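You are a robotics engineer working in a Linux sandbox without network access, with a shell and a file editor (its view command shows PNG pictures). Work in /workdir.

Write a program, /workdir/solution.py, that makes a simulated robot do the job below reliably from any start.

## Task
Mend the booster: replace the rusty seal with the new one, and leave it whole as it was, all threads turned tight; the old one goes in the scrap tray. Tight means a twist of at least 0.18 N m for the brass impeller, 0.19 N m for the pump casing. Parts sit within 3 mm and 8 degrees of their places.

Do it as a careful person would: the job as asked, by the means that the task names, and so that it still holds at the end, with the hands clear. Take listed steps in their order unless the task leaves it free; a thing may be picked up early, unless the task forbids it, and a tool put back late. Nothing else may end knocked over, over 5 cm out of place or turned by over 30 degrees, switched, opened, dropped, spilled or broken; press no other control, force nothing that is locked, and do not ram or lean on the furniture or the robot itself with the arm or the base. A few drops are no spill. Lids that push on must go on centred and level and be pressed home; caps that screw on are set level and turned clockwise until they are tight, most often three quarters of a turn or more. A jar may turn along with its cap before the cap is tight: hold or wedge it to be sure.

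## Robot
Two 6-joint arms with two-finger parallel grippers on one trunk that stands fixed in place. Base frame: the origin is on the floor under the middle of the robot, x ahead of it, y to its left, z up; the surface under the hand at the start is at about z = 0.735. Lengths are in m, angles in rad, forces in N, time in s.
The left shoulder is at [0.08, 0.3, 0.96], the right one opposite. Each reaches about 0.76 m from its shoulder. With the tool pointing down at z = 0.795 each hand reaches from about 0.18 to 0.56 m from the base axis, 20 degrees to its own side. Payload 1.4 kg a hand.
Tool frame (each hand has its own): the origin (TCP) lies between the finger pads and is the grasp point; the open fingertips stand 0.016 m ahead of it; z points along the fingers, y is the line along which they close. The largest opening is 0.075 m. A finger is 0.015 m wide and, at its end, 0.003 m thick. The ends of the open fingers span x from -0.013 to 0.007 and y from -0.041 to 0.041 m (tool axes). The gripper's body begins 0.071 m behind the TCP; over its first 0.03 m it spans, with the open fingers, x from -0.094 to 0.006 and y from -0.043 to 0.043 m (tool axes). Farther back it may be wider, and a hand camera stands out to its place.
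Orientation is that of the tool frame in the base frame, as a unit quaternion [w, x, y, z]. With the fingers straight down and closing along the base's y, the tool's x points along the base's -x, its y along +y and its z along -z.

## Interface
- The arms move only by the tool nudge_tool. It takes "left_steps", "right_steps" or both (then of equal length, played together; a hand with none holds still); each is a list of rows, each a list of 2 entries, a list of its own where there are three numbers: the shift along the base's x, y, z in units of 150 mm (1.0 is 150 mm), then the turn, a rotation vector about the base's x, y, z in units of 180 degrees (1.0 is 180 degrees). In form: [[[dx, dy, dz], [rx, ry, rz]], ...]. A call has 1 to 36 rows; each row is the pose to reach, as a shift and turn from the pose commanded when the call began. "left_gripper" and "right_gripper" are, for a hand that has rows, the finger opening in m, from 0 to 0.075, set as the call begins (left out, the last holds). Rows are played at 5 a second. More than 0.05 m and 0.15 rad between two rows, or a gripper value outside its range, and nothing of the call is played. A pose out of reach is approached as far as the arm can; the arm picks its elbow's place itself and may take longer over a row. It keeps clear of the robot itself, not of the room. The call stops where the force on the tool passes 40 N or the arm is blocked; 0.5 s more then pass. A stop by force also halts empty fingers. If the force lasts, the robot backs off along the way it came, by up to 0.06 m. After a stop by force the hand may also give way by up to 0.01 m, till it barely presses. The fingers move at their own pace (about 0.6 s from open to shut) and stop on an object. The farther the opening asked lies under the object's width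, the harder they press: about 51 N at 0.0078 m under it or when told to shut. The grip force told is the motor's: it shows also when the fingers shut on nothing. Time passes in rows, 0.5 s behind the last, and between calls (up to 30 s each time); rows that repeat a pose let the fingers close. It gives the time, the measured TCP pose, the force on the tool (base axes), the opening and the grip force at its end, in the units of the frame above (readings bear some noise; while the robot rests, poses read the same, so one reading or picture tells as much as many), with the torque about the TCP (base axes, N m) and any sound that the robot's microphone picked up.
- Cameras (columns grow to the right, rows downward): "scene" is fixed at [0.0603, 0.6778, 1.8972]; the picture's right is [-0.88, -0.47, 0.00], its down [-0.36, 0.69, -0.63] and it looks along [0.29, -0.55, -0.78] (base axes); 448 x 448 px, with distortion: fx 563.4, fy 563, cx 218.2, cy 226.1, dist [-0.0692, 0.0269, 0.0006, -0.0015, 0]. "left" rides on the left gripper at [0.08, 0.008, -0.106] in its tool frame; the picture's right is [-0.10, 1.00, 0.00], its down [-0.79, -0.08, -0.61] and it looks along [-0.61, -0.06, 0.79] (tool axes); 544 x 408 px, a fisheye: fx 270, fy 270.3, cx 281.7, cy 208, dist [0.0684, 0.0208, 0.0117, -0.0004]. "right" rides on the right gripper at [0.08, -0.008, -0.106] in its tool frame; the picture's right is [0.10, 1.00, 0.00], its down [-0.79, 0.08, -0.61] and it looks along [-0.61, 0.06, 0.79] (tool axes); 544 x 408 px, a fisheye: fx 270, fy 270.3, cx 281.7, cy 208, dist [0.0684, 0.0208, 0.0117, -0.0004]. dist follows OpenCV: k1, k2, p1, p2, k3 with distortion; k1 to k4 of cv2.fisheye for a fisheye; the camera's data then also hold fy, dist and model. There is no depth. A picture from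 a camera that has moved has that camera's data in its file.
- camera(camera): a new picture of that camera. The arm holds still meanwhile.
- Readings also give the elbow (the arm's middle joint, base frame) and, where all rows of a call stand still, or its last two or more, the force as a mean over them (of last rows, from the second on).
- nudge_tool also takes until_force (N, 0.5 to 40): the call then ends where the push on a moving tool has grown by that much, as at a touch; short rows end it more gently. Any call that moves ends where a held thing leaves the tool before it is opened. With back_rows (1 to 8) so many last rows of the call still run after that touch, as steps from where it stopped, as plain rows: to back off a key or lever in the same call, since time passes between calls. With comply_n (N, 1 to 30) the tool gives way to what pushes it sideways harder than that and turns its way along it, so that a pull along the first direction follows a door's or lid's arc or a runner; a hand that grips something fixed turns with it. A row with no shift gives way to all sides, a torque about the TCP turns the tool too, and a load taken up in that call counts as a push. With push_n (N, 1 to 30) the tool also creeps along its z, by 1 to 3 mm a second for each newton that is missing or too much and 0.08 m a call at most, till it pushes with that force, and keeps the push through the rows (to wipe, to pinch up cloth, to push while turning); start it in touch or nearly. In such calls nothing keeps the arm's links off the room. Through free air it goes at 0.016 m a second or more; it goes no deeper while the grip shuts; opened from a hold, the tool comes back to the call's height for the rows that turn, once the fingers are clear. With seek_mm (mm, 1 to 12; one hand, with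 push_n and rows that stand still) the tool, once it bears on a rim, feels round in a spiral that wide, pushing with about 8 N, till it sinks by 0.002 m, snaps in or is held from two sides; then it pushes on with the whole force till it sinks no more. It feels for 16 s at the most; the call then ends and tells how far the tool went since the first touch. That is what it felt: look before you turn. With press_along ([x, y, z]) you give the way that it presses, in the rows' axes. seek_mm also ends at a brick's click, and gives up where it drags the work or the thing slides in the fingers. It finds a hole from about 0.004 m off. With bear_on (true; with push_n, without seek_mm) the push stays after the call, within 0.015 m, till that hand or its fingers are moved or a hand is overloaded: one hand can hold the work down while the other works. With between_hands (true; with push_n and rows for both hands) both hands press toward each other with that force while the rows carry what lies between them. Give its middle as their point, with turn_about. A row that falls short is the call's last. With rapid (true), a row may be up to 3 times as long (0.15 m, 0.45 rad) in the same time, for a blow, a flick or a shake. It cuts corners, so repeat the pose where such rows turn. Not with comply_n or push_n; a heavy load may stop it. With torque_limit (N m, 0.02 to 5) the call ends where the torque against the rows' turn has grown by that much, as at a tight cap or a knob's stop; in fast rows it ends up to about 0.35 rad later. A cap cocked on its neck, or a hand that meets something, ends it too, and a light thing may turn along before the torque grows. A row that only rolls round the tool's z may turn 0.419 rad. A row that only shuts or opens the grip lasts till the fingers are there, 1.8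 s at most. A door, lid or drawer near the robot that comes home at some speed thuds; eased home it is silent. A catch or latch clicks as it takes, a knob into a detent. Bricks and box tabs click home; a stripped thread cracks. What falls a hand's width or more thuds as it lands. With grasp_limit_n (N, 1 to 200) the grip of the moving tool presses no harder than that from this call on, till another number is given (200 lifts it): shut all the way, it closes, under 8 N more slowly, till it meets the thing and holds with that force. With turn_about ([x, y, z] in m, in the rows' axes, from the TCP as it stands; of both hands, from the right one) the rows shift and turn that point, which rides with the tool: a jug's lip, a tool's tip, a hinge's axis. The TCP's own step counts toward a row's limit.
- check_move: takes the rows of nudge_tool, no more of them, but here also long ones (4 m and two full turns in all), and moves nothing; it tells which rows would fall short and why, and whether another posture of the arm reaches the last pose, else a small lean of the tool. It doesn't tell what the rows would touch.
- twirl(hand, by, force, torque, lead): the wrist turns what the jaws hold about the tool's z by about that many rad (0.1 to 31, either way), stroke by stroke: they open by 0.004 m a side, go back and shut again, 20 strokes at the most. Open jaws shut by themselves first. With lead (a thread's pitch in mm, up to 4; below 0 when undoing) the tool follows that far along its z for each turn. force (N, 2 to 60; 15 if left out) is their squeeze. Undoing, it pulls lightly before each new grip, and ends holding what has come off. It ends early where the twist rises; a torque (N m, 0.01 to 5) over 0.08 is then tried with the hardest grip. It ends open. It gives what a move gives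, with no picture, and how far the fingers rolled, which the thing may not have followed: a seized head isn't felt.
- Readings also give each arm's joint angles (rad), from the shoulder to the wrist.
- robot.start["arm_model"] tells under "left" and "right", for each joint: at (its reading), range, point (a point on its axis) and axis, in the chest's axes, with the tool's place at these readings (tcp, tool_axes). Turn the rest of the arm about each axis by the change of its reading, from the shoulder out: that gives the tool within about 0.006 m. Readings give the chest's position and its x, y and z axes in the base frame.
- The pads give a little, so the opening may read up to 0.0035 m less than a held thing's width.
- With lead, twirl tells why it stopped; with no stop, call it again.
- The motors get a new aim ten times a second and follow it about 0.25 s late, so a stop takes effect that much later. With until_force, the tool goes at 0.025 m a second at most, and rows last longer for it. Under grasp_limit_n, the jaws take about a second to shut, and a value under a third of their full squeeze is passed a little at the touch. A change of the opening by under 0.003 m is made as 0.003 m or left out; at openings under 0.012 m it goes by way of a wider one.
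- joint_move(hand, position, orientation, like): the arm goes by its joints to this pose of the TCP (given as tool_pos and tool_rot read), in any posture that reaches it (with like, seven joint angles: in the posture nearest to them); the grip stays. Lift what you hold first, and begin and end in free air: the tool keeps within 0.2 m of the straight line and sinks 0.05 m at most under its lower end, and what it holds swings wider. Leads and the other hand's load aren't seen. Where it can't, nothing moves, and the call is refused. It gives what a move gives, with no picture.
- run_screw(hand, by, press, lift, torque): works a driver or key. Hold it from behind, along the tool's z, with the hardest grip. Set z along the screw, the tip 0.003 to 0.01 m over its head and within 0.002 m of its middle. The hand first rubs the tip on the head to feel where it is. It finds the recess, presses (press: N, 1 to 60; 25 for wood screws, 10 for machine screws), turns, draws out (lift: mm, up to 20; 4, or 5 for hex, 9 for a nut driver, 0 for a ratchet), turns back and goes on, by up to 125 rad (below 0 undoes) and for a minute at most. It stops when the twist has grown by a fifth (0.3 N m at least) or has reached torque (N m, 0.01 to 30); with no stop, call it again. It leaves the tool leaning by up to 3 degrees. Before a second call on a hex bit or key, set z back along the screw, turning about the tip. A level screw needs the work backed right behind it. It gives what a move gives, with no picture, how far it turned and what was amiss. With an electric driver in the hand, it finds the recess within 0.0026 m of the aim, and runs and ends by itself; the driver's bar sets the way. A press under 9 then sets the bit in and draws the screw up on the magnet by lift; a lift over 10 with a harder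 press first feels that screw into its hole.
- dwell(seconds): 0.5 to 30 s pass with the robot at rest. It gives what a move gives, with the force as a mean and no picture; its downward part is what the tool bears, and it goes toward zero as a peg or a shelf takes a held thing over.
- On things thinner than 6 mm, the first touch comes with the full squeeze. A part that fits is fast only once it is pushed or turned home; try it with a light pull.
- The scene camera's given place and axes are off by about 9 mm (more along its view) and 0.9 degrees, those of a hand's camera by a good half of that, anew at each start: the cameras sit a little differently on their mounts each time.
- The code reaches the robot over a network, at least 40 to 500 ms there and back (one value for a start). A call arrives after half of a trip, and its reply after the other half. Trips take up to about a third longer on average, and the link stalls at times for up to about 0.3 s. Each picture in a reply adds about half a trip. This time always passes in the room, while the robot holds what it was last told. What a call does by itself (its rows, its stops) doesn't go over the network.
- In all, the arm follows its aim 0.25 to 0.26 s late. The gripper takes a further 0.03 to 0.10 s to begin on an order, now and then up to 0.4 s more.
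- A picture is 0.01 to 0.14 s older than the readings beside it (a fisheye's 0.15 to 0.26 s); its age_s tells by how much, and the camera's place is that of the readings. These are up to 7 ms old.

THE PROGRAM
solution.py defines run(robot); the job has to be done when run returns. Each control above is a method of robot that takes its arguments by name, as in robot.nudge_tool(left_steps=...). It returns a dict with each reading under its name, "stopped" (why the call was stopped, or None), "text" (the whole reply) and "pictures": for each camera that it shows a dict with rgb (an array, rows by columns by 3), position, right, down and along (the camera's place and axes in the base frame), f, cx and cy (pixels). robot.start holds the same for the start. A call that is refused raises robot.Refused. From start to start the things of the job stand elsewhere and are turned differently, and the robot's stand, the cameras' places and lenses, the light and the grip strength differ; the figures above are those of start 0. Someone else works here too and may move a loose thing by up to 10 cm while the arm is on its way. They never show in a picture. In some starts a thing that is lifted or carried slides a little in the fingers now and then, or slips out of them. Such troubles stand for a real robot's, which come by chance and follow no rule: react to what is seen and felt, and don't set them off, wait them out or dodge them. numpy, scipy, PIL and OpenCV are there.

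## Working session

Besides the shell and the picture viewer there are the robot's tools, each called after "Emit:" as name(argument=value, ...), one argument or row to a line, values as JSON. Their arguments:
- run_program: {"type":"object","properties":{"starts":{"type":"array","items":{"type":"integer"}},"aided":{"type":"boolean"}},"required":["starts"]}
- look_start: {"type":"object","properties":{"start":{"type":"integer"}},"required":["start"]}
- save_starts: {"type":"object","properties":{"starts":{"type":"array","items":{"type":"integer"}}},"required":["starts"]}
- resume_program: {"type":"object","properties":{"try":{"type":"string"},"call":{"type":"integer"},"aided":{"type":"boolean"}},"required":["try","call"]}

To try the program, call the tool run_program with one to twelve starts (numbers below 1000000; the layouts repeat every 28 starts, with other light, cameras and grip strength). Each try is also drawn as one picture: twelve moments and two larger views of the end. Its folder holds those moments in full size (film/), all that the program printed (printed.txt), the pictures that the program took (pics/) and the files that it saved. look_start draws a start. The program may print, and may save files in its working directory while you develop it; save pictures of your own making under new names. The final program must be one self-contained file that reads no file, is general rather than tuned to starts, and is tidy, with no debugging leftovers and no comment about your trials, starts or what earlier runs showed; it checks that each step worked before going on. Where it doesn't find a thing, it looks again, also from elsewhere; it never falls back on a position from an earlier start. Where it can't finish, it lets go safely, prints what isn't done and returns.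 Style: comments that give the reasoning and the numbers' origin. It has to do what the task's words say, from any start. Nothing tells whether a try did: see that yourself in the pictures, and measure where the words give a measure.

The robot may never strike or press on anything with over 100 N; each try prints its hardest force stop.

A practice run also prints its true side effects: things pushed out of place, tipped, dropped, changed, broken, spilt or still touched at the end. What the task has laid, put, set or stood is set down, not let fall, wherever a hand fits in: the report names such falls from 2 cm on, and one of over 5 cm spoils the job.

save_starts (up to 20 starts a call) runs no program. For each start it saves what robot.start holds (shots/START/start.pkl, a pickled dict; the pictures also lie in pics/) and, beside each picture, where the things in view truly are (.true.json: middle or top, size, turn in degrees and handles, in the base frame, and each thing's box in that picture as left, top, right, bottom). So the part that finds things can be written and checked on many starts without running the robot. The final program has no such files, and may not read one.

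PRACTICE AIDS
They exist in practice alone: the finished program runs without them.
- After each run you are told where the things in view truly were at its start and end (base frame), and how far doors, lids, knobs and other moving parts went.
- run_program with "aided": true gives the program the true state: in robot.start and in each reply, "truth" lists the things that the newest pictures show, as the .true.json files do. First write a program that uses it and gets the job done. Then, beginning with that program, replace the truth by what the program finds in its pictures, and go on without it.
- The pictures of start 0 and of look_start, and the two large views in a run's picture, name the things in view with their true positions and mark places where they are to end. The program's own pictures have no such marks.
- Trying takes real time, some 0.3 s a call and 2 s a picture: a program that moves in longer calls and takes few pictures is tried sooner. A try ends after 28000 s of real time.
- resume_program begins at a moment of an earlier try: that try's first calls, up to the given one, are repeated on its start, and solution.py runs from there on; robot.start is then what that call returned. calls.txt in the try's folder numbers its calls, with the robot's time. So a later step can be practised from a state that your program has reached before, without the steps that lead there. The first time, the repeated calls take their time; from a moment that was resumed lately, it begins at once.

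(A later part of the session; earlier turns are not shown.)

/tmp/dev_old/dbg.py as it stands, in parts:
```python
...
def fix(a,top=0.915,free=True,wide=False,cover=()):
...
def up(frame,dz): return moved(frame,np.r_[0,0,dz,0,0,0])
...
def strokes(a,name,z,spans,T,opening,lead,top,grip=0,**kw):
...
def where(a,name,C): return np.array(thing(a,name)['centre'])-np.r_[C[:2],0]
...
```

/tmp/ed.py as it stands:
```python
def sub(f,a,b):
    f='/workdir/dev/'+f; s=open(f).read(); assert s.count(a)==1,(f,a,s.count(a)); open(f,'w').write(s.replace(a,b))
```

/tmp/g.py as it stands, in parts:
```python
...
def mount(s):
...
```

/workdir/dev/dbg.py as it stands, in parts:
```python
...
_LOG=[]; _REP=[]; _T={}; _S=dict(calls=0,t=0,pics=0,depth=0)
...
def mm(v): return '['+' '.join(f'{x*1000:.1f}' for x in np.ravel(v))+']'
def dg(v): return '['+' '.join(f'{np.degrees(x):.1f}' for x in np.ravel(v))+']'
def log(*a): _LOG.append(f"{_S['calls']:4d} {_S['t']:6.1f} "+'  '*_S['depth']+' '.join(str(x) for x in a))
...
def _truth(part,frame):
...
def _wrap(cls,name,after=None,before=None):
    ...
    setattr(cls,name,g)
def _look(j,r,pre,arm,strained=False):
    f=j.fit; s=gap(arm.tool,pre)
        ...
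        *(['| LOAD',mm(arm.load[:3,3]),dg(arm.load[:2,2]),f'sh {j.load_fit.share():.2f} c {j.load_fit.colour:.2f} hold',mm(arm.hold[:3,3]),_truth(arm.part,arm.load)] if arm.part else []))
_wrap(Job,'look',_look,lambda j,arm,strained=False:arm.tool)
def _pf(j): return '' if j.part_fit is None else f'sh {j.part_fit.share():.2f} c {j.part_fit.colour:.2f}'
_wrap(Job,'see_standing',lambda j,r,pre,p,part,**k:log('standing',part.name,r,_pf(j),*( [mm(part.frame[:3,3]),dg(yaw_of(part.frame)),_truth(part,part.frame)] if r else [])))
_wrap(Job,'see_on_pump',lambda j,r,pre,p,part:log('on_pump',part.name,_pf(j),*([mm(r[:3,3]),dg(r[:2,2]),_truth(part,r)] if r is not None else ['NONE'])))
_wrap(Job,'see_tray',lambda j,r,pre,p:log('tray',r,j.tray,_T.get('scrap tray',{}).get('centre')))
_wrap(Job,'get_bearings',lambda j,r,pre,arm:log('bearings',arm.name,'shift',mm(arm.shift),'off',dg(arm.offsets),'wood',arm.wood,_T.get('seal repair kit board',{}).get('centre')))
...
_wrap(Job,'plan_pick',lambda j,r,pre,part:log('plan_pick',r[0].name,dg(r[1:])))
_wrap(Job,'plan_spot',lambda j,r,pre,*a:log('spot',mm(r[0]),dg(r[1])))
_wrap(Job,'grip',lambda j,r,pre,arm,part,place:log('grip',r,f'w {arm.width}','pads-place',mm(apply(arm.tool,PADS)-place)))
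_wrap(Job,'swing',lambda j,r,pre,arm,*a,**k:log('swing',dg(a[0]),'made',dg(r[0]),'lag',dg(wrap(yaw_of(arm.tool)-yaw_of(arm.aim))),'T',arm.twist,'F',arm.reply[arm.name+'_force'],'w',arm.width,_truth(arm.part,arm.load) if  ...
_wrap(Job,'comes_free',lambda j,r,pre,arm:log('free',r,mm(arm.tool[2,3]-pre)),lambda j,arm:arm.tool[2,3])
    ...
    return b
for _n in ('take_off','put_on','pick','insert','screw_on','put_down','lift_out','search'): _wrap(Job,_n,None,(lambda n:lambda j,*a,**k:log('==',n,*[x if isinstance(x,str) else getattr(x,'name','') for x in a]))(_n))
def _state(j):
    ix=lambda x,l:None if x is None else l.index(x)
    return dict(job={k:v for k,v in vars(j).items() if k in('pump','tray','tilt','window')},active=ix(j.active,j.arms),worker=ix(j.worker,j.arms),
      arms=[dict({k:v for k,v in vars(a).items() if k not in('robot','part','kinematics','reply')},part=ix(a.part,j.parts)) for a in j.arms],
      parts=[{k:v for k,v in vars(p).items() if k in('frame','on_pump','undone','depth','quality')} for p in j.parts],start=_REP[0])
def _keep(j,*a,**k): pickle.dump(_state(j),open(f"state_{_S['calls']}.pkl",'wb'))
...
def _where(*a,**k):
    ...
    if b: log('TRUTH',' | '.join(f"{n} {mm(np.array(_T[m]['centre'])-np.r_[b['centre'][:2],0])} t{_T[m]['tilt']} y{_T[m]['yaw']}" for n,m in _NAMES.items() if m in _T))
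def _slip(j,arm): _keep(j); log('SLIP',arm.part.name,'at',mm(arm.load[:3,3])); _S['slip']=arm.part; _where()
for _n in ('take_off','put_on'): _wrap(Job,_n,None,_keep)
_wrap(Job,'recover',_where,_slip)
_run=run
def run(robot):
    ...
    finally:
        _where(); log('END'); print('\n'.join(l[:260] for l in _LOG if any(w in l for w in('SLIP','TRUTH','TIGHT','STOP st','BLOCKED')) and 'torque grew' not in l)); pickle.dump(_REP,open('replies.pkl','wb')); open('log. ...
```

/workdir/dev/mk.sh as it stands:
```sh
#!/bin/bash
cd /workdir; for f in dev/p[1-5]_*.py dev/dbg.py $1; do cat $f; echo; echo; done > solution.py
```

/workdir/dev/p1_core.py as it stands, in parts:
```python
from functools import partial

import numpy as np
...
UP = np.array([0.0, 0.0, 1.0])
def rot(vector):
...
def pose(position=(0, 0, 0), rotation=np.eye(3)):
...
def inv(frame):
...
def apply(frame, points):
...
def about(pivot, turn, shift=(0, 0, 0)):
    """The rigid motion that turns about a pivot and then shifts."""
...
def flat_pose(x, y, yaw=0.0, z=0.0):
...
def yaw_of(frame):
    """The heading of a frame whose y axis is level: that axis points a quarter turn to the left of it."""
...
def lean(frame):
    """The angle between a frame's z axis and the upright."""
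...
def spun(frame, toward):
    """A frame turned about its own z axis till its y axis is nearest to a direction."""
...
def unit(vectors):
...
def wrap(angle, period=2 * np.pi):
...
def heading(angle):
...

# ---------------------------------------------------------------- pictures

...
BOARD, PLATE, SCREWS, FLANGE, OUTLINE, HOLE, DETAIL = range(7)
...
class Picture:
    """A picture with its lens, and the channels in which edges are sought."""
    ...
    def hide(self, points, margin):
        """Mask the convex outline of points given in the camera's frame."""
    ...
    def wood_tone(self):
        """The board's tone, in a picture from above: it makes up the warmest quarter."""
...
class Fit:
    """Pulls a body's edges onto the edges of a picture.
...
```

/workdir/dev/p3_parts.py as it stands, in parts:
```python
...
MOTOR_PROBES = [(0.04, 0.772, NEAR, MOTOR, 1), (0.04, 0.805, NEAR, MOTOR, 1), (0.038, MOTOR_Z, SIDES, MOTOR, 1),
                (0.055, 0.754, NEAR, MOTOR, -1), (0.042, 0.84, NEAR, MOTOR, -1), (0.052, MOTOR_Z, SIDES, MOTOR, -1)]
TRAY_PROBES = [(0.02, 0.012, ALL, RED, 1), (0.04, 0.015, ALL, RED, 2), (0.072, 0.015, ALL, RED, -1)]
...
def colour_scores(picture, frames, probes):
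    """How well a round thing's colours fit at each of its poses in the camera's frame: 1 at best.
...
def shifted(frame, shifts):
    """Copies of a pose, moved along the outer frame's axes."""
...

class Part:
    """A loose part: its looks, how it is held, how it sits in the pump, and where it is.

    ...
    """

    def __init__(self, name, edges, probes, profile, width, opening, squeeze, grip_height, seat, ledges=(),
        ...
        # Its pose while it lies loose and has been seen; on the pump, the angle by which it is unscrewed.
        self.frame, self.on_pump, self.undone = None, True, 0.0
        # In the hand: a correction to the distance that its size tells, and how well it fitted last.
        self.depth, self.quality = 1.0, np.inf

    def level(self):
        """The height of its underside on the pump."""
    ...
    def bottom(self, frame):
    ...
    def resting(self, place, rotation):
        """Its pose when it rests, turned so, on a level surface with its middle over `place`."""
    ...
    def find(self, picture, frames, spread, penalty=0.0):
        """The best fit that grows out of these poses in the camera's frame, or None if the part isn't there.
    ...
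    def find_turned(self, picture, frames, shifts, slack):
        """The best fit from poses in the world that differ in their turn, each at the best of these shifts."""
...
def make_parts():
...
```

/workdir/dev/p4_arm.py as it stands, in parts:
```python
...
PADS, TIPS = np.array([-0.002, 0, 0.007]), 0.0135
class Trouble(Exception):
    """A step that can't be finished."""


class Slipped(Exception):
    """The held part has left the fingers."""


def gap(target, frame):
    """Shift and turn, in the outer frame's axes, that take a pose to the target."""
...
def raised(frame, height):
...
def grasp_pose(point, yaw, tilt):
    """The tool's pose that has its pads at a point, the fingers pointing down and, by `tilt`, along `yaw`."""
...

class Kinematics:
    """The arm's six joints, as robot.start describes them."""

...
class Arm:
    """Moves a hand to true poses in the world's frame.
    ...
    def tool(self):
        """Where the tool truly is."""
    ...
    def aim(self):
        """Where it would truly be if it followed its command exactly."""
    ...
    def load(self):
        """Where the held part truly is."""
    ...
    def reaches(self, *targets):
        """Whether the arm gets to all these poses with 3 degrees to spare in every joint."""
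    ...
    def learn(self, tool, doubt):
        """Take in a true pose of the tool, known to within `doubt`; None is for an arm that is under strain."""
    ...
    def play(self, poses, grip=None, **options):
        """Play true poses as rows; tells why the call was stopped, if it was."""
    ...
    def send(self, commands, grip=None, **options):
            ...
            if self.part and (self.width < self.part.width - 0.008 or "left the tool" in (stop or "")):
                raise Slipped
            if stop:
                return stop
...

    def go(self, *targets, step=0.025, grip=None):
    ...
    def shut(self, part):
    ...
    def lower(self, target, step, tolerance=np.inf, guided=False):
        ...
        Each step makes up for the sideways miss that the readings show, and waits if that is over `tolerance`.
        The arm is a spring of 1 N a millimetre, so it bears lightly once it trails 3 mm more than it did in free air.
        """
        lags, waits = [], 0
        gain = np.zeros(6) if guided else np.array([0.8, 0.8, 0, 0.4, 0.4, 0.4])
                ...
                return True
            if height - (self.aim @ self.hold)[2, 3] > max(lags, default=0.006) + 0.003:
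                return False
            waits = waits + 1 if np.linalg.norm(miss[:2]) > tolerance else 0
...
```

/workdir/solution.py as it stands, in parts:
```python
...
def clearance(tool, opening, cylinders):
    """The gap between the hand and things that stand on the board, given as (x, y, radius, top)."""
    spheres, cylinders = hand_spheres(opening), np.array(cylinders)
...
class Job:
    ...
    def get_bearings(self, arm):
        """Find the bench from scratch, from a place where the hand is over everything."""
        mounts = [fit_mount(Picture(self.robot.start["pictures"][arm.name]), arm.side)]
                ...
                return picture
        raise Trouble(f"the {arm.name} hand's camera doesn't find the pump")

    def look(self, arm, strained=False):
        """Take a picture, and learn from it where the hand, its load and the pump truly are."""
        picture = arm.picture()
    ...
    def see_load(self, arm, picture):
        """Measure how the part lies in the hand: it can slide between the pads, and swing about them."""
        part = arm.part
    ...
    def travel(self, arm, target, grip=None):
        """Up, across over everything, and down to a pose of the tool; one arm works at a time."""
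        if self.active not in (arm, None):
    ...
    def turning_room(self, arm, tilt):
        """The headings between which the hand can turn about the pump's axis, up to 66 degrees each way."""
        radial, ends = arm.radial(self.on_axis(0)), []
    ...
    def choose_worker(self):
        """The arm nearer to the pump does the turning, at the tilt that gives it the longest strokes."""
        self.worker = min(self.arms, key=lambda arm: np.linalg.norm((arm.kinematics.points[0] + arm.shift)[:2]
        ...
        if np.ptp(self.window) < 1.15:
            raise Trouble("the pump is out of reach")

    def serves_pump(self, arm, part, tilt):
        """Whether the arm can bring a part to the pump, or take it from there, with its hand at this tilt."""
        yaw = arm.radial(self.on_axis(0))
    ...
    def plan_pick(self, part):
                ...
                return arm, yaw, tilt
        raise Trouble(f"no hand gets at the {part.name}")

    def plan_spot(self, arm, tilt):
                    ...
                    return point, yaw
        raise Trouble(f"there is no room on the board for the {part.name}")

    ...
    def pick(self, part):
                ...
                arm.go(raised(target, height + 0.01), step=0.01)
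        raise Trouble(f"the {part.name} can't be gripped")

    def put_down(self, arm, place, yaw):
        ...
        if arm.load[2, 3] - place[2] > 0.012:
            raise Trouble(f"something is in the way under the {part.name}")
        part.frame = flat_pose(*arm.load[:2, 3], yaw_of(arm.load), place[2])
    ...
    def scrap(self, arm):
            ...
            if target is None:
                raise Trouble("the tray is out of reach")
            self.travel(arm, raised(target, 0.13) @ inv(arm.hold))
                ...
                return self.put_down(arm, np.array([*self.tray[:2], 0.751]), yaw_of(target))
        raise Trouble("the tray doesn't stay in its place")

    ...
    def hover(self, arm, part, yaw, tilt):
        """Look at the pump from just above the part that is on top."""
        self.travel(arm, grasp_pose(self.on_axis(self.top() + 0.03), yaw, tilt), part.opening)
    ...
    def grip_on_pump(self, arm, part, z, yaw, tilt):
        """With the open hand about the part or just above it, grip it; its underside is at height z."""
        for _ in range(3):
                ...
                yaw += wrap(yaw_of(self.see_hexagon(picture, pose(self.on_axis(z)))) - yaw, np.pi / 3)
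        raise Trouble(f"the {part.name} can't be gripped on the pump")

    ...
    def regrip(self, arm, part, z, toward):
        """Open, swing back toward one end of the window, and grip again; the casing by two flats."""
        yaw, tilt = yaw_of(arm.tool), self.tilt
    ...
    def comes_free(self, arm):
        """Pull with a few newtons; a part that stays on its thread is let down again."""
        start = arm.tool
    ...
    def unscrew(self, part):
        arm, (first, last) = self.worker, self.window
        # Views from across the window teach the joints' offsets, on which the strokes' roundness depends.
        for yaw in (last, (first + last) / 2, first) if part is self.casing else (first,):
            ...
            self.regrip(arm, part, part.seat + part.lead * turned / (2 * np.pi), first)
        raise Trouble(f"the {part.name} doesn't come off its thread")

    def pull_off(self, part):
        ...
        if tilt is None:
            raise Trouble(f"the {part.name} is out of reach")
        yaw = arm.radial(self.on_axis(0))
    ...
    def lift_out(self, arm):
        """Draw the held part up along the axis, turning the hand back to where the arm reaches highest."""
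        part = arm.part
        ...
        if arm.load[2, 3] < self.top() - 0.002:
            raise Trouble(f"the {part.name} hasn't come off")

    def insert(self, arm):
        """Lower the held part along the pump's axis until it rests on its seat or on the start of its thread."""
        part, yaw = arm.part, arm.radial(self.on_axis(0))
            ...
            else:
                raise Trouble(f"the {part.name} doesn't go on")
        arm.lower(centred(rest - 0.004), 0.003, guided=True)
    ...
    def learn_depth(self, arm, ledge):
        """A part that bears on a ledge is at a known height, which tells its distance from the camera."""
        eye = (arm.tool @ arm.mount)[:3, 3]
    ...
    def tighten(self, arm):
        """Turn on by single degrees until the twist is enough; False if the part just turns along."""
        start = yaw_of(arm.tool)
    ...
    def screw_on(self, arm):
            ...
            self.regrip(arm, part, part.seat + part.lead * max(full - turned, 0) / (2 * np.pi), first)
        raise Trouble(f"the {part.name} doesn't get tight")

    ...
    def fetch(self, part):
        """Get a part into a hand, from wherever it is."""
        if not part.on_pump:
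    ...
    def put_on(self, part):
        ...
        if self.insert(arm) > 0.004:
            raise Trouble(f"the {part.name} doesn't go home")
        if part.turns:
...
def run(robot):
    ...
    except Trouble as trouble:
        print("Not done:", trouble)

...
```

View /tmp/a.png

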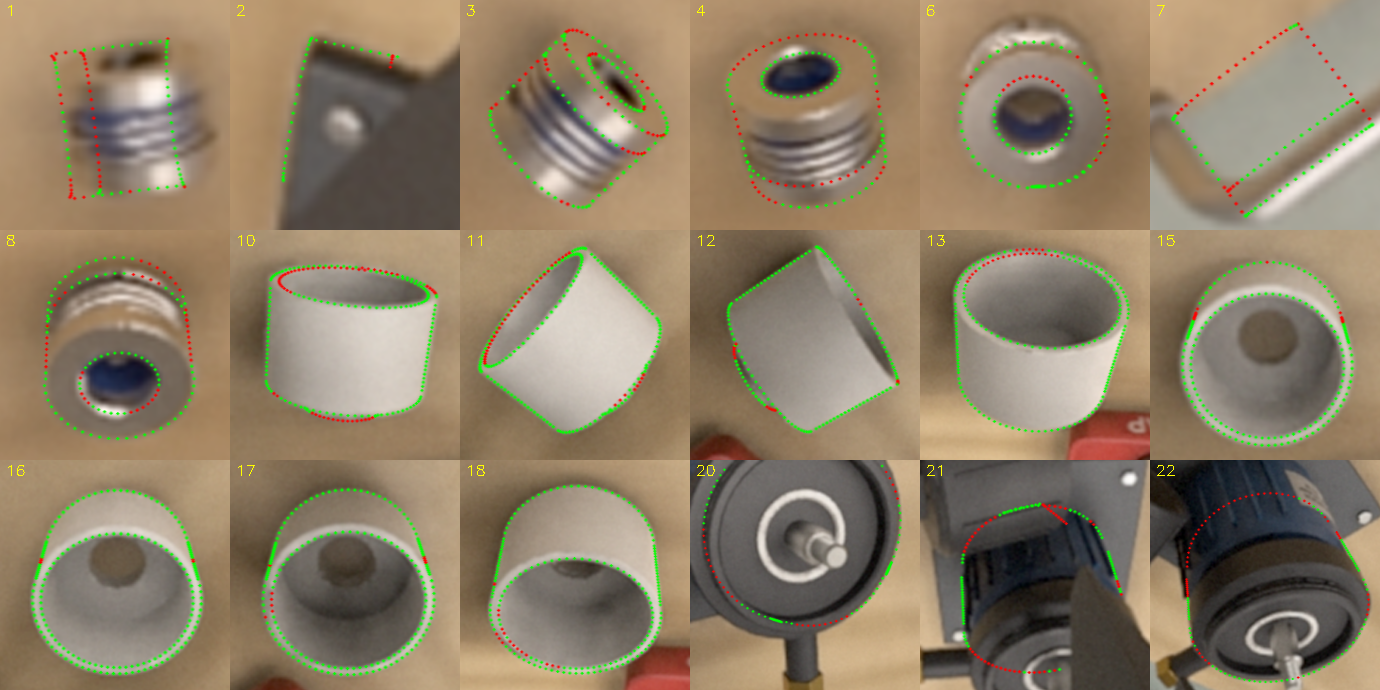

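```bash
cd /workdir/dev; cat > /tmp/e3.py <<'E'
exec(open('/tmp/ed.py').read())
sub('p4_arm.py','''    """A step that can't be finished."""


class Slipped(Exception):
    """The held part has left the fingers."""
''','''    """A step has gone wrong."""
''')
sub('p4_arm.py','''class Kinematics:''','''def tilt_of(hold):
    """The hand's tilt at which a part stands upright, from the part's pose in the tool's frame."""
    return np.arctan2(-hold[0, 2], -hold[2, 2])


class Kinematics:''')
sub('p4_arm.py','''                raise Slipped
''','''                part, self.part, self.hold = self.part, None, np.eye(4)
                part.on_pump = False
                raise Trouble(f"the {part.name} slips out of the fingers")
''')
sub('p4_arm.py','''        The arm is a spring of 1 N a millimetre, so it bears lightly once it trails 3 mm more than it did in free air.
''','''        The arm is a spring of 1 N a millimetre, so it bears lightly once it trails 3 mm more than it did in free air.
        High above the target, where no touch is due, friction is given more room.
''')
sub('p4_arm.py','''            if height - (self.aim @ self.hold)[2, 3] > max(lags, default=0.006) + 0.003:
''','''            bearing = max(lags, default=0.006) + 0.003 if miss[2] > -0.0065 else max(lags + [0.005]) + 0.005
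            if height - (self.aim @ self.hold)[2, 3] > bearing:
''')
E
python3 /tmp/e3.py; cat > p5_job.py <<'E'
# ---------------------------------------------------------------- the job

# What else stands on the board, as (x, y, radius, top): a stud, and the handles at its ends.
FIXTURES = [(-0.07, 0.172, 0.006, 0.753)] + [(x, y, 0.02, 0.78) for x in (-0.04, 0, 0.04) for y in (-0.42, 0.42)]
TRAY_Z, TRAY_RADIUS, TRAY_TOP = 0.751, 0.07, 0.771
# Tilts of the hand, best first, that show a held part's side and what lies under it. Over the board, the gripper's
# body allows 40 degrees the other way, and the camera 43 this way.
TILTS = np.radians([27, 22, 32, 36, 16])
ALL_TILTS = np.radians([-39, -30, -20, -10, 0, 10, 20, 27, 35, 43])
# Turns that point a part's axis all ways, about 30 degrees apart.
ATTITUDES = [rot(UP * 2 * np.pi * k / count) @ rot([0, ring * np.pi / 6, 0])
             for ring, count in enumerate((1, 6, 10, 12, 10, 6, 1)) for k in range(count)]
# Where to try next, in millimetres ahead of and beside the hand, when a part catches on its way down. The
# pictures tell the distance from the camera least well.
TAPS = [(0, 0), (0, 0), (1, 0), (-1, 0), (0, 0.9), (0, -0.9), (2, 0), (-2, 0), (1.2, 1.2), (-1.2, -1.2), (1.2, -1.2),
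        (-1.2, 1.2), (0, 0), (0, 2), (0, -2), (3, 0), (-3, 0)]
# The job asks for 0.19 N m. The reading holds up to 0.15 of friction; the loose pump turns along at 1.4.
TIGHT = 0.45


def hand_spheres(opening):
    """Balls (x, y, z, radius) in the tool's frame that cover the fingers, the gripper, the camera and the wrist."""
    finger = np.array([[-0.002, 0.002, 0.010, 0.007], [0, 0.003, -0.014, 0.008], [-0.022, 0.002, -0.012, 0.007],
                       [0, 0.008, -0.044, 0.011], [-0.038, 0.004, -0.044, 0.011]]) + [0, opening / 2, 0, 0]
    half = np.vstack([finger, [[x, 0.04, -0.082, 0.02] for x in (-0.08, -0.045, -0.01)]])
    return np.vstack([half, half * [1, -1, 1, 1], [[0.08, 0, -0.106, 0.03], [0.04, 0, -0.11, 0.025]],
                      [[-0.044, 0, -0.13, 0.035], [-0.044, 0, -0.18, 0.04], [-0.11, 0, -0.19, 0.045]]])


def clearance(tool, opening, cylinders):
    """The gap between the hand and things that stand on the board, given as (x, y, radius, top)."""
    spheres, cylinders = hand_spheres(opening), np.array(cylinders)
    centres = apply(tool, spheres[:, :3])[:, None]
    aside = np.linalg.norm(centres[..., :2] - cylinders[:, :2], axis=-1) - cylinders[:, 2]
    above = centres[..., 2] - cylinders[:, 3]
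    gaps = np.hypot(np.maximum(aside, 0), np.maximum(above, 0)).min(1)
    # The leaflet's foot is 2 cm or more beyond the board, and it leans back from there.
    to_leaflet = BOARD_HALF[0] + 0.02 + 0.3 * (centres[:, 0, 2] - TABLE_Z) - centres[:, 0, 0]
    return (np.minimum(gaps, to_leaflet) - spheres[:, 3]).min()


def hide_cylinders(picture, cylinders):
    ring = heading(np.arange(12) * np.pi / 6)
    for x, y, radius, top in cylinders:
        picture.hide(apply(picture.frame, np.vstack([radius * ring + [x, y, z] for z in (BOARD_Z, top)])), 2)


def stands(frame):
    return lean(frame) < 0.01


class Job:
    def __init__(self, robot):
        self.robot = robot
        self.arms = self.left, self.right = Arm(robot, "left"), Arm(robot, "right")
        self.parts = self.casing, self.diffuser, self.impeller, self.rusty, self.new = make_parts()
        self.new.on_pump = False
        self.pump, self.tray, self.avoided = np.eye(4), None, []
        self.active = self.worker = self.tilt = self.window = None

    # ------------------------------------------------------------ what stands where

    def stack(self):
        return [(part.radius, part.seat, part.seat + part.height + part.thread * part.lead)
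                for part in self.parts if part.on_pump]

    def on_axis(self, z):
        return apply(self.pump, z * UP)

    def pump_cylinders(self):
        """The pump as (x, y, radius, top): its body, outlet, shaft and plate, and the parts on it."""
        pump = [(0, 0, 0.046, COLLAR_Z), (0.06, 0, 0.016, 0.842), (0, 0, 0.007, SHAFT_Z)]
        pump += [(x, y, 0.039, 0.758) for x in (-0.03, 0.03) for y in (-0.034, 0.034)]
        pump += [(0, 0, radius, top) for radius, _, top in self.stack()]
        return [(*apply(self.pump, [x, y, 0])[:2], *size) for x, y, *size in pump]

    def loose_cylinders(self, but=None):
        cylinders = []
        for part in self.parts:
            if part is not but and part.frame is not None:
                hull, middle = apply(part.frame, part.hull), apply(part.frame, part.middle)
                cylinders.append((*middle[:2], np.linalg.norm((hull - middle)[:, :2], axis=1).max(), hull[:, 2].max()))
        return cylinders

    def in_tray(self, point):
        return self.tray is not None and (np.abs(point - self.tray)[:2] < [0.042, 0.052]).all()

    def obstacles(self, but=None):
        tray = [] if self.tray is None else [(*self.tray[:2], TRAY_RADIUS, TRAY_TOP)]
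        if but and but.frame is not None and self.in_tray(apply(but.frame, but.middle)):
            tray = [(*(self.tray + 0.055 * heading(k * np.pi / 8))[:2], 0.004, TRAY_TOP) for k in range(16)]
        return FIXTURES + self.pump_cylinders() + self.loose_cylinders(but) + tray

    def top(self):
        return max(top for *_, top in self.obstacles())

    def travel_height(self, arm):
        """The height of the pads at which the hand and its load pass over everything."""
        hang = apply(arm.tool, PADS)[2] - arm.part.bottom(arm.load) if arm.part else 0
        return self.top() + max(hang + 0.012, 0.035)

    # ------------------------------------------------------------ looking

    def get_bearings(self, arm):
        """Find the bench from scratch, from a place where the hand is over everything."""
        mounts = [fit_mount(Picture(self.robot.start["pictures"][arm.name]), arm.side)]
        for x, y, tilt in ((0.31, 0.2, 0.2), (0.36, 0.1, 0.3), (0.26, 0.26, 0.1)):
            view = grasp_pose([x, y * arm.side, 0.99], -0.35 * arm.side, tilt)
            arm.go(raised(arm.aim, view[2, 3] - arm.aim[2, 3]), view)
            picture = Picture(self.robot.camera(camera=arm.name)["pictures"][arm.name])
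            mounts.append(fit_mount(picture, arm.side))
            arm.mount = inv(max(mounts, key=lambda fit: fit.merit).frame)
            hide_gripper(picture, arm.mount, arm.width)
            arm.wood = picture.wood_tone()
            picture.tones -= arm.wood
            camera = arm.tool @ arm.mount
            place = find_motor(picture, inv(camera), np.array([0.42, 0, 0]) + grid([0.24, 0.28, 0], 0.005))
            if place is None:
                continue
            camera = pose(-place) @ camera
            guesses = bench_guesses(picture, camera, unit(apply(inv(camera), MOTOR_Z * UP)), self.stack())
            fit = max((Fit(picture, inv(guess), partial(bench_edges, board=np.eye(4), stack=self.stack()),
                           [0.015] * 3 + [0.03] * 3, [14, 10, 7, 5, 3, 2, 2], guess[:3, 3]) for guess in guesses),
                      key=lambda fit: fit.merit)
            if fit.share(BOARD) > 0.6 and fit.share(PLATE) > 0.6:
                picture.frame = fit.frame
                arm.learn(inv(fit.frame) @ inv(arm.mount), fit.doubt)
                return picture
        raise Trouble(f"the {arm.name} hand's camera doesn't find the pump")

    def fit_bench(self, arm, picture, over):
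        """Fit the board and the pump. It stands loose, so from `over` it its place is measured too."""
        board, rest, arm.rest = inv(self.pump), arm.rest, np.zeros(6)
        camera, arm.rest = board @ arm.tool @ arm.mount, rest
        fit_from = partial(Fit, picture, inv(camera), partial(bench_edges, board=board, stack=self.stack()),
                           pivot=camera[:3, 3])
        spread = np.r_[[0.002] * 3, [0.01] * 3, [0.001, 0.001, 0.008] * int(over)]
        fit = fit_from(spread, [7, 5, 3, 2, 2])
        # In a posture that is new to it, the arm's readings may be several degrees off.
        for enough, turns in ((0.75, np.zeros((1, 3))), (0.6, grid([0.07, 0.07, 0], 0.07))):
            if fit.share() < enough:
                wider = max((fit_from(3 * spread, [16, 12, 8, 5, 3, 2, 2], start=[0, 0, 0, *camera[:3, :3] @ turn])
                             for turn in turns), key=Fit.share)
                fit = wider if wider.share() > fit.share() + 0.1 else fit
        return fit

    def look(self, arm, strained=False, weigh_load=True):
        """Take a picture, and learn from it where the hand, its load and the pump truly are."""
        picture = arm.picture()
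        if arm.part:
            if weigh_load:
                self.see_load(arm, picture)
            picture.hide(apply(inv(arm.mount) @ arm.hold, arm.part.hull), 3)
        over = np.linalg.norm((arm.tool - self.pump)[:2, 3]) < 0.05
        fit = self.fit_bench(arm, picture, over)
        missing = fit.count(PLATE) > 20 and fit.share(PLATE, SCREWS, FLANGE) < 0.3
        if over and not missing and (np.linalg.norm(fit.x[6:8]) > 0.0015 or abs(fit.x[8]) > 0.01):
            self.pump = self.pump @ inv(flat_pose(*fit.x[6:]))
        if fit.share() > 0.45 or fit.share(BOARD) > 0.7:
            arm.learn(self.pump @ inv(fit.frame) @ inv(arm.mount), None if strained or missing else fit.doubt[:6])
        picture.frame = inv(arm.tool @ arm.mount)
        self.fit = fit  # DEV
        if missing and self.see_pump(picture):
            self.choose_worker()
            raise Trouble("the pump doesn't stay in its place")
        return picture

    def see_pump(self, picture):
        """Look all over the board for the pump; tells whether it is seen in a new place."""
        place = find_motor(picture, picture.frame, grid([*BOARD_HALF, 0], 0.005))
        if place is None:
            return False
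        fit = max((Fit(picture, picture.frame @ flat_pose(*place[:2], yaw_of(self.pump) + turn),
                       partial(bench_edges, board=None, stack=self.stack()), [0.008, 0.008, 0.001, 0.002, 0.002, 0.1],
                       [12, 8, 5, 3, 2, 2], BOARD_Z * UP) for turn in np.arange(-4, 5) * 0.17), key=Fit.share)
        seen = inv(picture.frame) @ fit.frame
        if fit.share() > 0.55:
            self.pump = flat_pose(*apply(seen, BOARD_Z * UP)[:2], yaw_of(seen))
        return fit.share() > 0.55

    def see_load(self, arm, picture):
        """Measure how the part lies in the hand: it can slide between the pads, and swing about them."""
        part = arm.part
        # A picture tells little about a flat part's tilt.
        spread = [0.003, 0.0007, 0.003, 0.01, 0.02 * (part.height / part.radius)**2, 0.02]
        before = inv(arm.mount) @ arm.hold
        before[:3, 3] /= part.depth
        fit = part.fit(picture, before, spread)
        if not fit.sound or fit.quality < part.quality - 0.12:
            swings, slides = np.arange(-6, 7) * 0.12, grid([0.015, 0, 0.018], 0.0015)
            frames = np.concatenate([before @ shifted(about(UP * part.grip_height, [0, swing, 0]), slides)
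                                     for swing in swings])
            other = part.find(picture, frames, spread, 0.3 * np.repeat(np.abs(swings), len(slides)))
            if other and (not fit.sound or other.share() > fit.share() + 0.08):
                fit = other
        if fit.sound:
            part.quality = fit.quality
            arm.hold = arm.mount @ pose(fit.frame[:3, 3] * part.depth, fit.frame[:3, :3])
        self.load_fit = fit  # DEV

    def see_hexagon(self, picture, frame):
        """The upright casing's pose turned so that two flats of its hexagon face along y."""
        fits = [self.casing.fit(picture, picture.frame @ frame @ flat_pose(0, 0, yaw), [0.001] * 3 + [0.005, 0.005, 0.1])
                for yaw in np.arange(8) * np.pi / 24]
        fit = max(fits, key=lambda fit: fit.share(DETAIL))
        return flat_pose(*frame[:2, 3], yaw_of(inv(picture.frame) @ fit.frame), frame[2, 3])

    def fit_on_axis(self, picture, part):
        """The part's fit if it is on the pump's axis, at its seat or above."""
        frames = picture.frame @ self.pump @ shifted(pose((part.seat + 0.015) * UP), grid([0.001, 0.001, 0.017], 0.001))
        return part.find(picture, frames, [0.0004, 0.0004, 0.003, 0.02, 0.02, 0.01])

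    def fit_standing(self, picture, part, place):
        frames = shifted(flat_pose(*place[:2], 0 if part.frame is None else yaw_of(part.frame), BOARD_Z),
                         grid([0.009, 0.009, 0], 0.001))
        return part.find(picture, picture.frame @ frames, [0.003, 0.003, 0.0015, 0.006, 0.006, 0.01])

    def fit_fallen(self, picture, part, place, rise):
        """The part's fit, turned any way, if it rests about on `place` or up to `rise` higher or lower."""
        shifts = grid([0.5 * part.radius, 0.5 * part.radius, 0], part.radius / 8)
        eye = inv(picture.frame)[:3, 3]
        ray = (eye - place) / (eye - place)[2]
        shifts = np.vstack([shifts + lift * ray for lift in grid([0, 0, rise], 0.008)[:, 2]])
        fit = part.find_turned(picture, [part.resting(place, turn) for turn in ATTITUDES], shifts, 0.004)
        return fit if fit.sound else None

    def likely_places(self, picture, part, places, count, upright=False):
        turns = ATTITUDES[:1] + ([] if upright else ATTITUDES[17:29:2] + ATTITUDES[-1:])
        scores = np.max([colour_scores(picture, picture.frame @ shifted(part.resting(0 * UP, turn), places), part.probes)
                         for turn in turns], 0)
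        return [places[k] for k in best_apart(scores, places, 0.01 + 0.8 * part.radius, count) if scores[k] > 0.3]

    def see_loose(self, picture, part):
        """Look for a part that isn't in a hand: where it last was, then all over. Gives the best fit, if any."""
        fits, lost = [], part.frame is None and part.handled
        if lost or (part.frame is not None and part.bottom(part.frame) > MOTOR_Z):
            fits += [(self.fit_on_axis(picture, part), "on the axis", 0.1)]
            places = self.on_axis(COLLAR_Z + 0.016) + grid([0.036, 0.036, 0.016], 0.004)
            fits += [(self.fit_fallen(picture, part, place, 0.016), "fallen", 0)
                     for place in self.likely_places(picture, part, places, 2)]
        hide_cylinders(picture, self.pump_cylinders()[:2] + self.pump_cylinders()[7:] + self.loose_cylinders(part))

        def good(enough):
            return any(fit and fit.share() > enough for fit, _, _ in fits)

        def around(place, upright):
            fits.append((self.fit_standing(picture, part, place), "standing", 0.1))
            if not upright:
                fits.append((self.fit_fallen(picture, part, place, 0.008), "fallen", -0.15 * (place[2] < BOARD_Z)))

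        if part.frame is not None and not good(0.5):
            around(np.r_[apply(part.frame, part.middle)[:2], max(part.bottom(part.frame), TABLE_Z)], stands(part.frame))
        if not good(0.7 if lost else 0.5):
            places = BOARD_Z * UP + grid([*BOARD_HALF, 0], part.radius / 5)
            for place in self.likely_places(picture, part, places, 4, upright=True):
                around(place, True)
        if not good(0.7 if lost else 0.35):
            places = grid([0.26, 0.4, 0], max(part.radius / 4, 0.004))
            places[:, 2] = np.where(np.abs(places[:, 0]) < BOARD_HALF[0], BOARD_Z, TABLE_Z)
            for place in self.likely_places(picture, part, places, 4):
                around(place, False)
        self.part_fits = fits  # DEV
        fit, how, _ = max((entry for entry in fits if entry[0]), key=lambda entry: entry[0].quality + entry[2],
                          default=(None, None, 0))
        self.part_fit = fit  # DEV
        if fit:
            seen = inv(picture.frame) @ fit.frame
            part.frame, part.on_pump = None if how == "on the axis" else seen, how == "on the axis"
            if how == "standing" or (how == "fallen" and lean(seen) < 0.12 and seen[2, 3] < MOTOR_Z):
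                part.frame = flat_pose(*seen[:2, 3], 0, seen[2, 3])
                if part is self.casing:
                    part.frame = self.see_hexagon(picture, part.frame)
        return fit

    def see_tray(self, picture):
        places = BOARD_Z * UP + grid([*BOARD_HALF, 0], 0.004)
        scores = colour_scores(picture, picture.frame @ shifted(np.eye(4), places), TRAY_PROBES)
        if scores.max() > 0.75:
            self.tray = places[scores > scores.max() - 0.06].mean(0)
        return scores.max() > 0.75

    def views(self, arms, near, height):
        """Pictures from more and more places, those nearest to `near` first."""
        spots = [(arm, np.array([x, y * arm.side])) for arm in arms
                 for x, y in ((-0.07, 0.2), (-0.14, 0.1), (0.0, 0.3), (-0.02, 0.0))]
        for arm, spot in sorted(spots, key=lambda entry: np.linalg.norm(entry[1] - near[:2])
                                + 0.1 * (entry[0] is not self.active)):
            point = np.r_[spot, max(0.96, self.travel_height(arm) + height)]
            for tilt in (0.1, 0.25, 0.4, 0.55):
                view = grasp_pose(point, arm.radial(point), tilt)
                if arm.reaches(view):
                    self.travel(arm, view)
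                    yield self.look(arm)
                    break

    def find_tray(self, arms):
        if not any(self.see_tray(picture) for picture in self.views(arms, np.array([0, -0.25]), 0)):
            raise Trouble("the tray is nowhere to be seen")

    def find_part(self, part):
        """Look round for a part till it is seen well; else the best sight of it counts."""
        best = 0, None, False
        for picture in self.views(self.arms, self.active.tool[:3, 3] if self.active else 0 * UP, part.height):
            part.frame, part.on_pump = None, False
            fit = self.see_loose(picture, part)
            if fit and fit.quality > best[0]:
                best = fit.quality, part.frame, part.on_pump
            if best[0] > 0.85:
                break
        quality, part.frame, part.on_pump = best
        if not quality:
            raise Trouble(f"the {part.name} is nowhere to be seen")

    # ------------------------------------------------------------ planning and moving

    def park(self, arm):
        point = np.array([0.34, 0.36 * arm.side, 0.98]) + arm.shift
        self.active = arm
        self.travel(arm, grasp_pose(point, 0, 0.2))
        self.active = None

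    def travel(self, arm, target, grip=None):
        """Up, across over everything, and down to a pose of the tool; one arm works at a time."""
        if self.active not in (arm, None):
            self.park(self.active)
        self.active = arm
        start, high = arm.aim, self.travel_height(arm)
        change = gap(target, start)
        if np.linalg.norm(change[:2]) < 0.02 and np.linalg.norm(change[3:5]) < 0.3:
            return arm.go(target, grip=grip)
        # Friction and the load keep a rising hand up to 6 mm under its aim.
        rise = high + 0.005 - apply(start, PADS)[2]
        if rise > 0.003:
            arm.go(raised(start, rise), step=0.015)
        arm.go(raised(target, max(high + 0.005 - apply(target, PADS)[2], 0)), target, grip=grip)

    def turning_room(self, arm, tilt):
        """The headings between which the hand can turn about the pump's axis, up to 66 degrees each way."""
        radial, ends = arm.radial(self.on_axis(0)), []
        if not arm.reaches(*(grasp_pose(self.on_axis(z), radial, tilt) for z in (0.865, 0.975))):
            return radial, radial
        for way in (-1, 1):
            swing = 1.15
            while swing > 0 and not arm.reaches(*(grasp_pose(self.on_axis(z), radial + way * swing, tilt)
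                                                  for z in (0.865, 0.93))):
                swing -= 0.05
            ends.append(radial + way * swing)
        return tuple(ends)

    def choose_worker(self):
        """The arm nearer to the pump does the turning, at the tilt that gives it the longest strokes."""
        self.worker = min(self.arms, key=lambda arm: np.linalg.norm((arm.kinematics.points[0] + arm.shift)[:2]
                                                                    - self.pump[:2, 3]) + 0.02 * arm.side)
        rooms = {tilt: self.turning_room(self.worker, tilt) for tilt in TILTS}
        self.tilt = max(rooms, key=lambda tilt: round(np.ptp(rooms[tilt]), 1))
        self.window = rooms[self.tilt]
        if np.ptp(self.window) < 1.15:
            raise Trouble("the pump is out of reach")

    def serves_pump(self, arm, part, tilt):
        """Whether the arm can bring a part to the pump, or take it from there, with its hand at this tilt."""
        if not 0.15 < tilt < 0.75 or (part.thread and arm is not self.worker):
            return False
        yaw = arm.radial(self.on_axis(0))
        heights = part.seat + part.grip_height, max([*part.ledges, SHAFT_Z]) + part.grip_height + 0.03
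        return arm.reaches(*(grasp_pose(self.on_axis(z), yaw, tilt) for z in heights))

    def grip_point(self, part):
        """Where the pads go on a loose part: a toppled one is held by its middle, the casing always by its hexagon."""
        height = part.grip_height if lean(part.frame) < 0.6 or part is self.casing else part.height / 2.2
        point = apply(part.frame, height * UP)
        return np.r_[point[:2], max(point[2], max(part.bottom(part.frame), TABLE_Z) + TIPS + 0.0005)]

    def headings(self, arm, point, along=0.0, period=None):
        """Headings for the hand at a point: any, or those that are whole periods from `along`."""
        radial = arm.radial(point)
        if period is None:
            return radial + np.arange(-7, 8) * 0.2
        return radial + wrap(along - radial, period) + np.arange(-1, 2) * period

    def grip_heading(self, part):
        """A heading at which the fingers fit a loose part, and its period; None if any will do."""
        axis = part.frame[:3, 2]
        if abs(axis[2]) < 0.975:
            return np.arctan2(axis[1], axis[0]), np.pi
        return (yaw_of(part.frame), np.pi / 3) if part is self.casing else (0.0, None)

    def worth(self, arm, part, point, yaw, tilt, things):
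        """The room round the hand, which counts up to 25 mm, less a little for a turned wrist."""
        room = clearance(grasp_pose(point, yaw, tilt), part.opening, things)
        return min(room, 0.025) - 0.008 * min(abs(yaw - arm.radial(point)), 1.4), room

    def can_stoop(self, arm, part, point, yaw, tilt):
        high = self.top() + part.grip_height + 0.015
        return arm.reaches(*(grasp_pose([*point[:2], z], yaw, tilt) for z in (point[2] - 0.005, high)))

    def plan_pick(self, part):
        """The arm, heading and tilt for picking a part up; best are those that get it upright to the pump."""
        point, things, options = self.grip_point(part), self.obstacles(but=part), []
        for arm in self.arms:
            serves = cache(partial(self.serves_pump, arm, part))
            for yaw in self.headings(arm, point, *self.grip_heading(part)):
                for tilt in [*TILTS, 0.0, 0.75] if stands(part.frame) else ALL_TILTS:
                    upright = tilt_of(inv(grasp_pose(point, yaw, tilt)) @ part.frame)
                    # Beyond these tilts the fingers' flanks meet the casing's shoulder.
                    if abs(yaw - arm.radial(point)) < 2.2 and (part is not self.casing or -1.15 < upright < 1.65):
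                        worth, room = self.worth(arm, part, point, yaw, tilt, things)
                        worth += 0.015 * serves(round(upright, 2)) + 0.003 * (arm is self.worker)
                        worth -= 0.01 * abs(upright - self.tilt) + 0.03 * max(abs(upright) - 0.75, 0)
                        options.append((worth - 0.1 * max(-arm.side * point[1], 0), room, arm, yaw, tilt))
        for _, room, arm, yaw, tilt in sorted(options, key=lambda option: -option[0]):
            if room > -0.004 and self.can_stoop(arm, part, point, yaw, tilt):
                return arm, yaw, tilt
        raise Trouble(f"no hand gets at the {part.name}")

    def plan_spot(self, arm):
        """A free place for the held part from which it can go to the pump, with the hand's heading and tilt there.

        The tilt is the one that stands the part most nearly upright.
        """
        part, things, upright = arm.part, self.obstacles(but=arm.part), tilt_of(arm.hold)
        places = (BOARD_Z + max(part.grip_height, TIPS)) * UP + grid([0.1, 0.36, 0], 0.02)
        cylinders = np.array(things + self.avoided)
        gaps = (np.linalg.norm(places[:, None, :2] - cylinders[:, :2], axis=-1) - cylinders[:, 2]).min(1) - part.radius
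        # Near the pump and on the arm's own side; an arm that is stretched far feels a touch badly.
        reach = np.linalg.norm((places - arm.kinematics.points[0] - arm.shift)[:, :2], axis=1)
        order = np.argsort(np.linalg.norm(places[:, :2] - self.pump[:2, 3], axis=1) - 0.3 * arm.side * places[:, 1]
                           + 2 * np.maximum(reach - 0.42, 0))
        fitter = arm if any(self.serves_pump(arm, part, tilt) for tilt in TILTS) else self.worker
        best = np.clip(upright, ALL_TILTS[0], ALL_TILTS[-1])
        # A part that will come down on its side needs room to topple, and a heading across the arm's reach: there
        # the hand can tilt both ways.
        topples = abs(upright - best) > 0.6
        for tilt, wanted in product(best * np.array([1, 0.7, 0.4, 0]), (0.022, 0.012, 0.004)):
            for point in places[order][gaps[order] > 2 * wanted + topples * part.radius][:60]:
                yaws = self.headings(arm, point)
                yaws = yaws[np.abs(yaws - arm.radial(point)) > 1.1] if topples else yaws
                options = sorted((*self.worth(arm, part, point, yaw, tilt, things), yaw) for yaw in yaws)
                yaw = next((yaw for worth, room, yaw in options[::-1]
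                            if (worth if stands(pose(rotation=rot([0, upright - best, 0]))) and tilt > 0 else room) > wanted
                            and self.can_stoop(arm, part, point, yaw, tilt)), None)
                if yaw is not None and self.leaves_room(part, point, wanted) and (
                        fitter is arm or self.gets_at(fitter, part, point, things)):
                    return point, yaw, tilt
        raise Trouble(f"there is no room on the board for the {part.name}")

    def gets_at(self, arm, part, point, things):
        return any(self.worth(arm, part, point, yaw, self.tilt, things)[1] > 0.004
                   and self.can_stoop(arm, part, point, yaw, self.tilt) for yaw in self.headings(arm, point))

    def leaves_room(self, part, point, wanted):
        """Whether the new seal, which is fetched first, can still be got at once the part stands at a point."""
        seal = self.new
        if seal is part or seal.frame is None:
            return True
        grip = self.grip_point(seal)
        hand = grasp_pose(grip, (self.left if grip[1] > 0 else self.right).radial(grip), TILTS[0])
        return clearance(hand, seal.opening, [(*point[:2], part.radius, BOARD_Z + part.height)]) > wanted

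    # ------------------------------------------------------------ handling parts

    def grip(self, arm, part, frame):
        """Shut the fingers on a part that lies so."""
        if not arm.shut(part):
            return False
        arm.part, arm.hold = part, spun(inv(arm.tool) @ frame, [0, 1, 0])
        part.frame, part.handled, part.quality = None, True, np.inf
        return True

    def pick(self, part):
        """Take a loose part up. It is looked at last from just above, as it may be moved meanwhile."""
        arm, yaw, tilt = self.plan_pick(part)
        planned = part.frame
        point = self.grip_point(part)
        low = apply(planned, part.hull)[:, 2].max() + 0.025 - point[2]
        for height in (max(self.travel_height(arm) - point[2], 0.06), low):
            self.travel(arm, grasp_pose(point + height * UP, yaw, tilt), part.opening)
            if not self.see_loose(self.look(arm), part):
                part.frame = None
            if (part.frame is None or np.linalg.norm(apply(part.frame - planned, part.middle)) > 0.012
                    or abs(part.frame[:3, 2] @ planned[:3, 2]) < 0.96):
                return None
            point, (along, period) = self.grip_point(part), self.grip_heading(part)
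            yaw += np.clip(wrap(along - yaw, period), -0.6, 0.6) if period else 0
        target = grasp_pose(point, yaw, tilt)
        arm.settle(raised(target, low), 0.0015)
        if arm.lower(target, 0.007) or arm.tool[2, 3] - target[2, 3] < (0.003 if stands(part.frame) else 0.008):
            if self.grip(arm, part, part.frame):
                return arm
            arm.let_go(part.opening)
        arm.go(raised(target, low + 0.01), step=0.01)
        return None

    def put_down(self, arm, place, yaw, tilt):
        """Set the held part on a level surface at `place`, let go and rise."""
        part = arm.part

        def goal():
            slant = tilt_of(arm.hold) - tilt
            return part.resting(place, rot(UP * yaw) @ rot([0, slant * (abs(slant) > 0.1), 0]))

        self.travel(arm, raised(goal(), 0.03) @ inv(arm.hold))
        self.look(arm)
        target = goal()
        # A part that is gripped low hangs above the fingertips, which touch first.
        tips = apply(target @ inv(arm.hold), PADS)[2] - TIPS
        arm.lower(raised(target, max(place[2] - tips, 0) - 0.002), 0.005)
        if arm.load[2, 3] - target[2, 3] > 0.012:
            self.avoided.append((*place[:2], 0.02, BOARD_Z))
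            raise Trouble(f"something is in the way under the {part.name}")
        frame = flat_pose(*arm.load[:2, 3], yaw_of(arm.load), place[2]) if stands(target) else None
        self.release(arm)
        part.frame = frame

    def release(self, arm):
        rise = apply(arm.load, arm.part.hull)[:, 2].max() - apply(arm.tool, PADS)[2] + 0.035
        arm.let_go(arm.part.opening)
        arm.go(raised(arm.tool, rise), step=0.01)

    def set_aside(self, arm):
        point, yaw, tilt = self.plan_spot(arm)
        self.put_down(arm, np.r_[point[:2], BOARD_Z], yaw, tilt)

    def scrap(self, arm):
        """Set the held seal down in the tray, which is looked at last from right above; False if out of reach."""
        for _ in range(5):
            planned = self.tray
            tilts = [np.clip(tilt_of(arm.hold), 0, 0.7), 0.45, 0.15]
            for tilt, turn in product(tilts, (0, 0.3, -0.3, 0.6, -0.6)):
                yaw = arm.radial(planned) + turn
                low, high = (grasp_pose([*planned[:2], TRAY_Z + height], yaw, tilt) for height in (0.015, 0.15))
                if arm.reaches(low, high):
                    break
            else:
                return False
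            self.travel(arm, high)
            if not self.see_tray(self.look(arm)):
                self.find_tray([arm])
            elif np.linalg.norm(self.tray - planned) < 0.012:
                self.put_down(arm, np.r_[self.tray[:2], TRAY_Z], yaw, tilt)
                return True
        raise Trouble("the tray doesn't stay in its place")

    # ------------------------------------------------------------ at the pump

    def hover(self, arm, part, yaw, tilt):
        """Look at the pump from just above the part that is on top."""
        self.travel(arm, grasp_pose(self.on_axis(self.top() + 0.03), yaw, tilt), part.opening)
        return self.look(arm)

    def height_on_pump(self, picture, part):
        """The height at which the part's underside is seen on the pump's axis, or None."""
        fit = self.fit_on_axis(picture, part)
        self.part_fit = fit  # DEV
        return fit and (inv(picture.frame) @ fit.frame)[2, 3]

    def grip_on_pump(self, arm, part, z, yaw, tilt):
        """With the open hand about the part or just above it, grip it; its underside is at height z."""
        for _ in range(3):
            target = grasp_pose(self.on_axis(z + part.grip_height), yaw, tilt)
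            if arm.tool[2, 3] - target[2, 3] > 0.008:
                arm.settle(raised(target, arm.tool[2, 3] - target[2, 3]), 0.0015)
                arm.lower(target, 0.008)
            arm.settle(target, 0.0013)
            if self.grip(arm, part, pose(self.on_axis(z))):
                return
            arm.let_go(part.opening)
            arm.go(raised(target, 0.03), step=0.01)
            picture = self.look(arm)
            if part is self.casing:
                yaw += wrap(yaw_of(self.see_hexagon(picture, pose(self.on_axis(z)))) - yaw, np.pi / 3)
        part.on_pump, part.handled = False, True
        raise Trouble(f"the {part.name} can't be gripped on the pump")

    def swing(self, arm, angle, step, **options):
        """Turn the held part about the pump's axis, following its thread; tells of any stop."""
        part, start, before = arm.part, arm.aim, yaw_of(arm.tool)
        count = int(abs(angle) / step) + 1
        stop = arm.play([about(self.on_axis(0), UP * share, UP * part.lead * share) @ start
                         for share in np.arange(1, count + 1) * angle / count], **options)
        part.undone += wrap(yaw_of(arm.tool) - before)
        return stop

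    def regrip(self, arm, toward):
        """Open, swing back toward one end of the window, and grip again; the casing by two flats."""
        part, yaw = arm.part, yaw_of(arm.tool)
        arm.relax()
        arm.let_go(part.opening)
        back = toward - yaw
        if part is self.casing:
            back = np.fix(back / (np.pi / 3) + 0.04 * np.sign(back)) * np.pi / 3
        arm.go(*(grasp_pose(self.on_axis(part.level() + part.grip_height + 0.003), yaw + back * share, self.tilt)
                 for share in np.linspace(0, 1, int(abs(back) / 0.1) + 2)))
        self.look(arm)
        self.grip_on_pump(arm, part, part.level(), yaw + back, self.tilt)

    def comes_free(self, arm):
        """Pull with a few newtons; a part that stays on its thread is let down again."""
        start = arm.tool
        arm.go(raised(start, 0.012), step=0.003)
        if arm.tool[2, 3] - start[2, 3] > 0.003:
            arm.part.on_pump, arm.part.undone = False, arm.part.thread
            return True
        arm.go(start, step=0.006)
        return False

    def unscrew(self, part):
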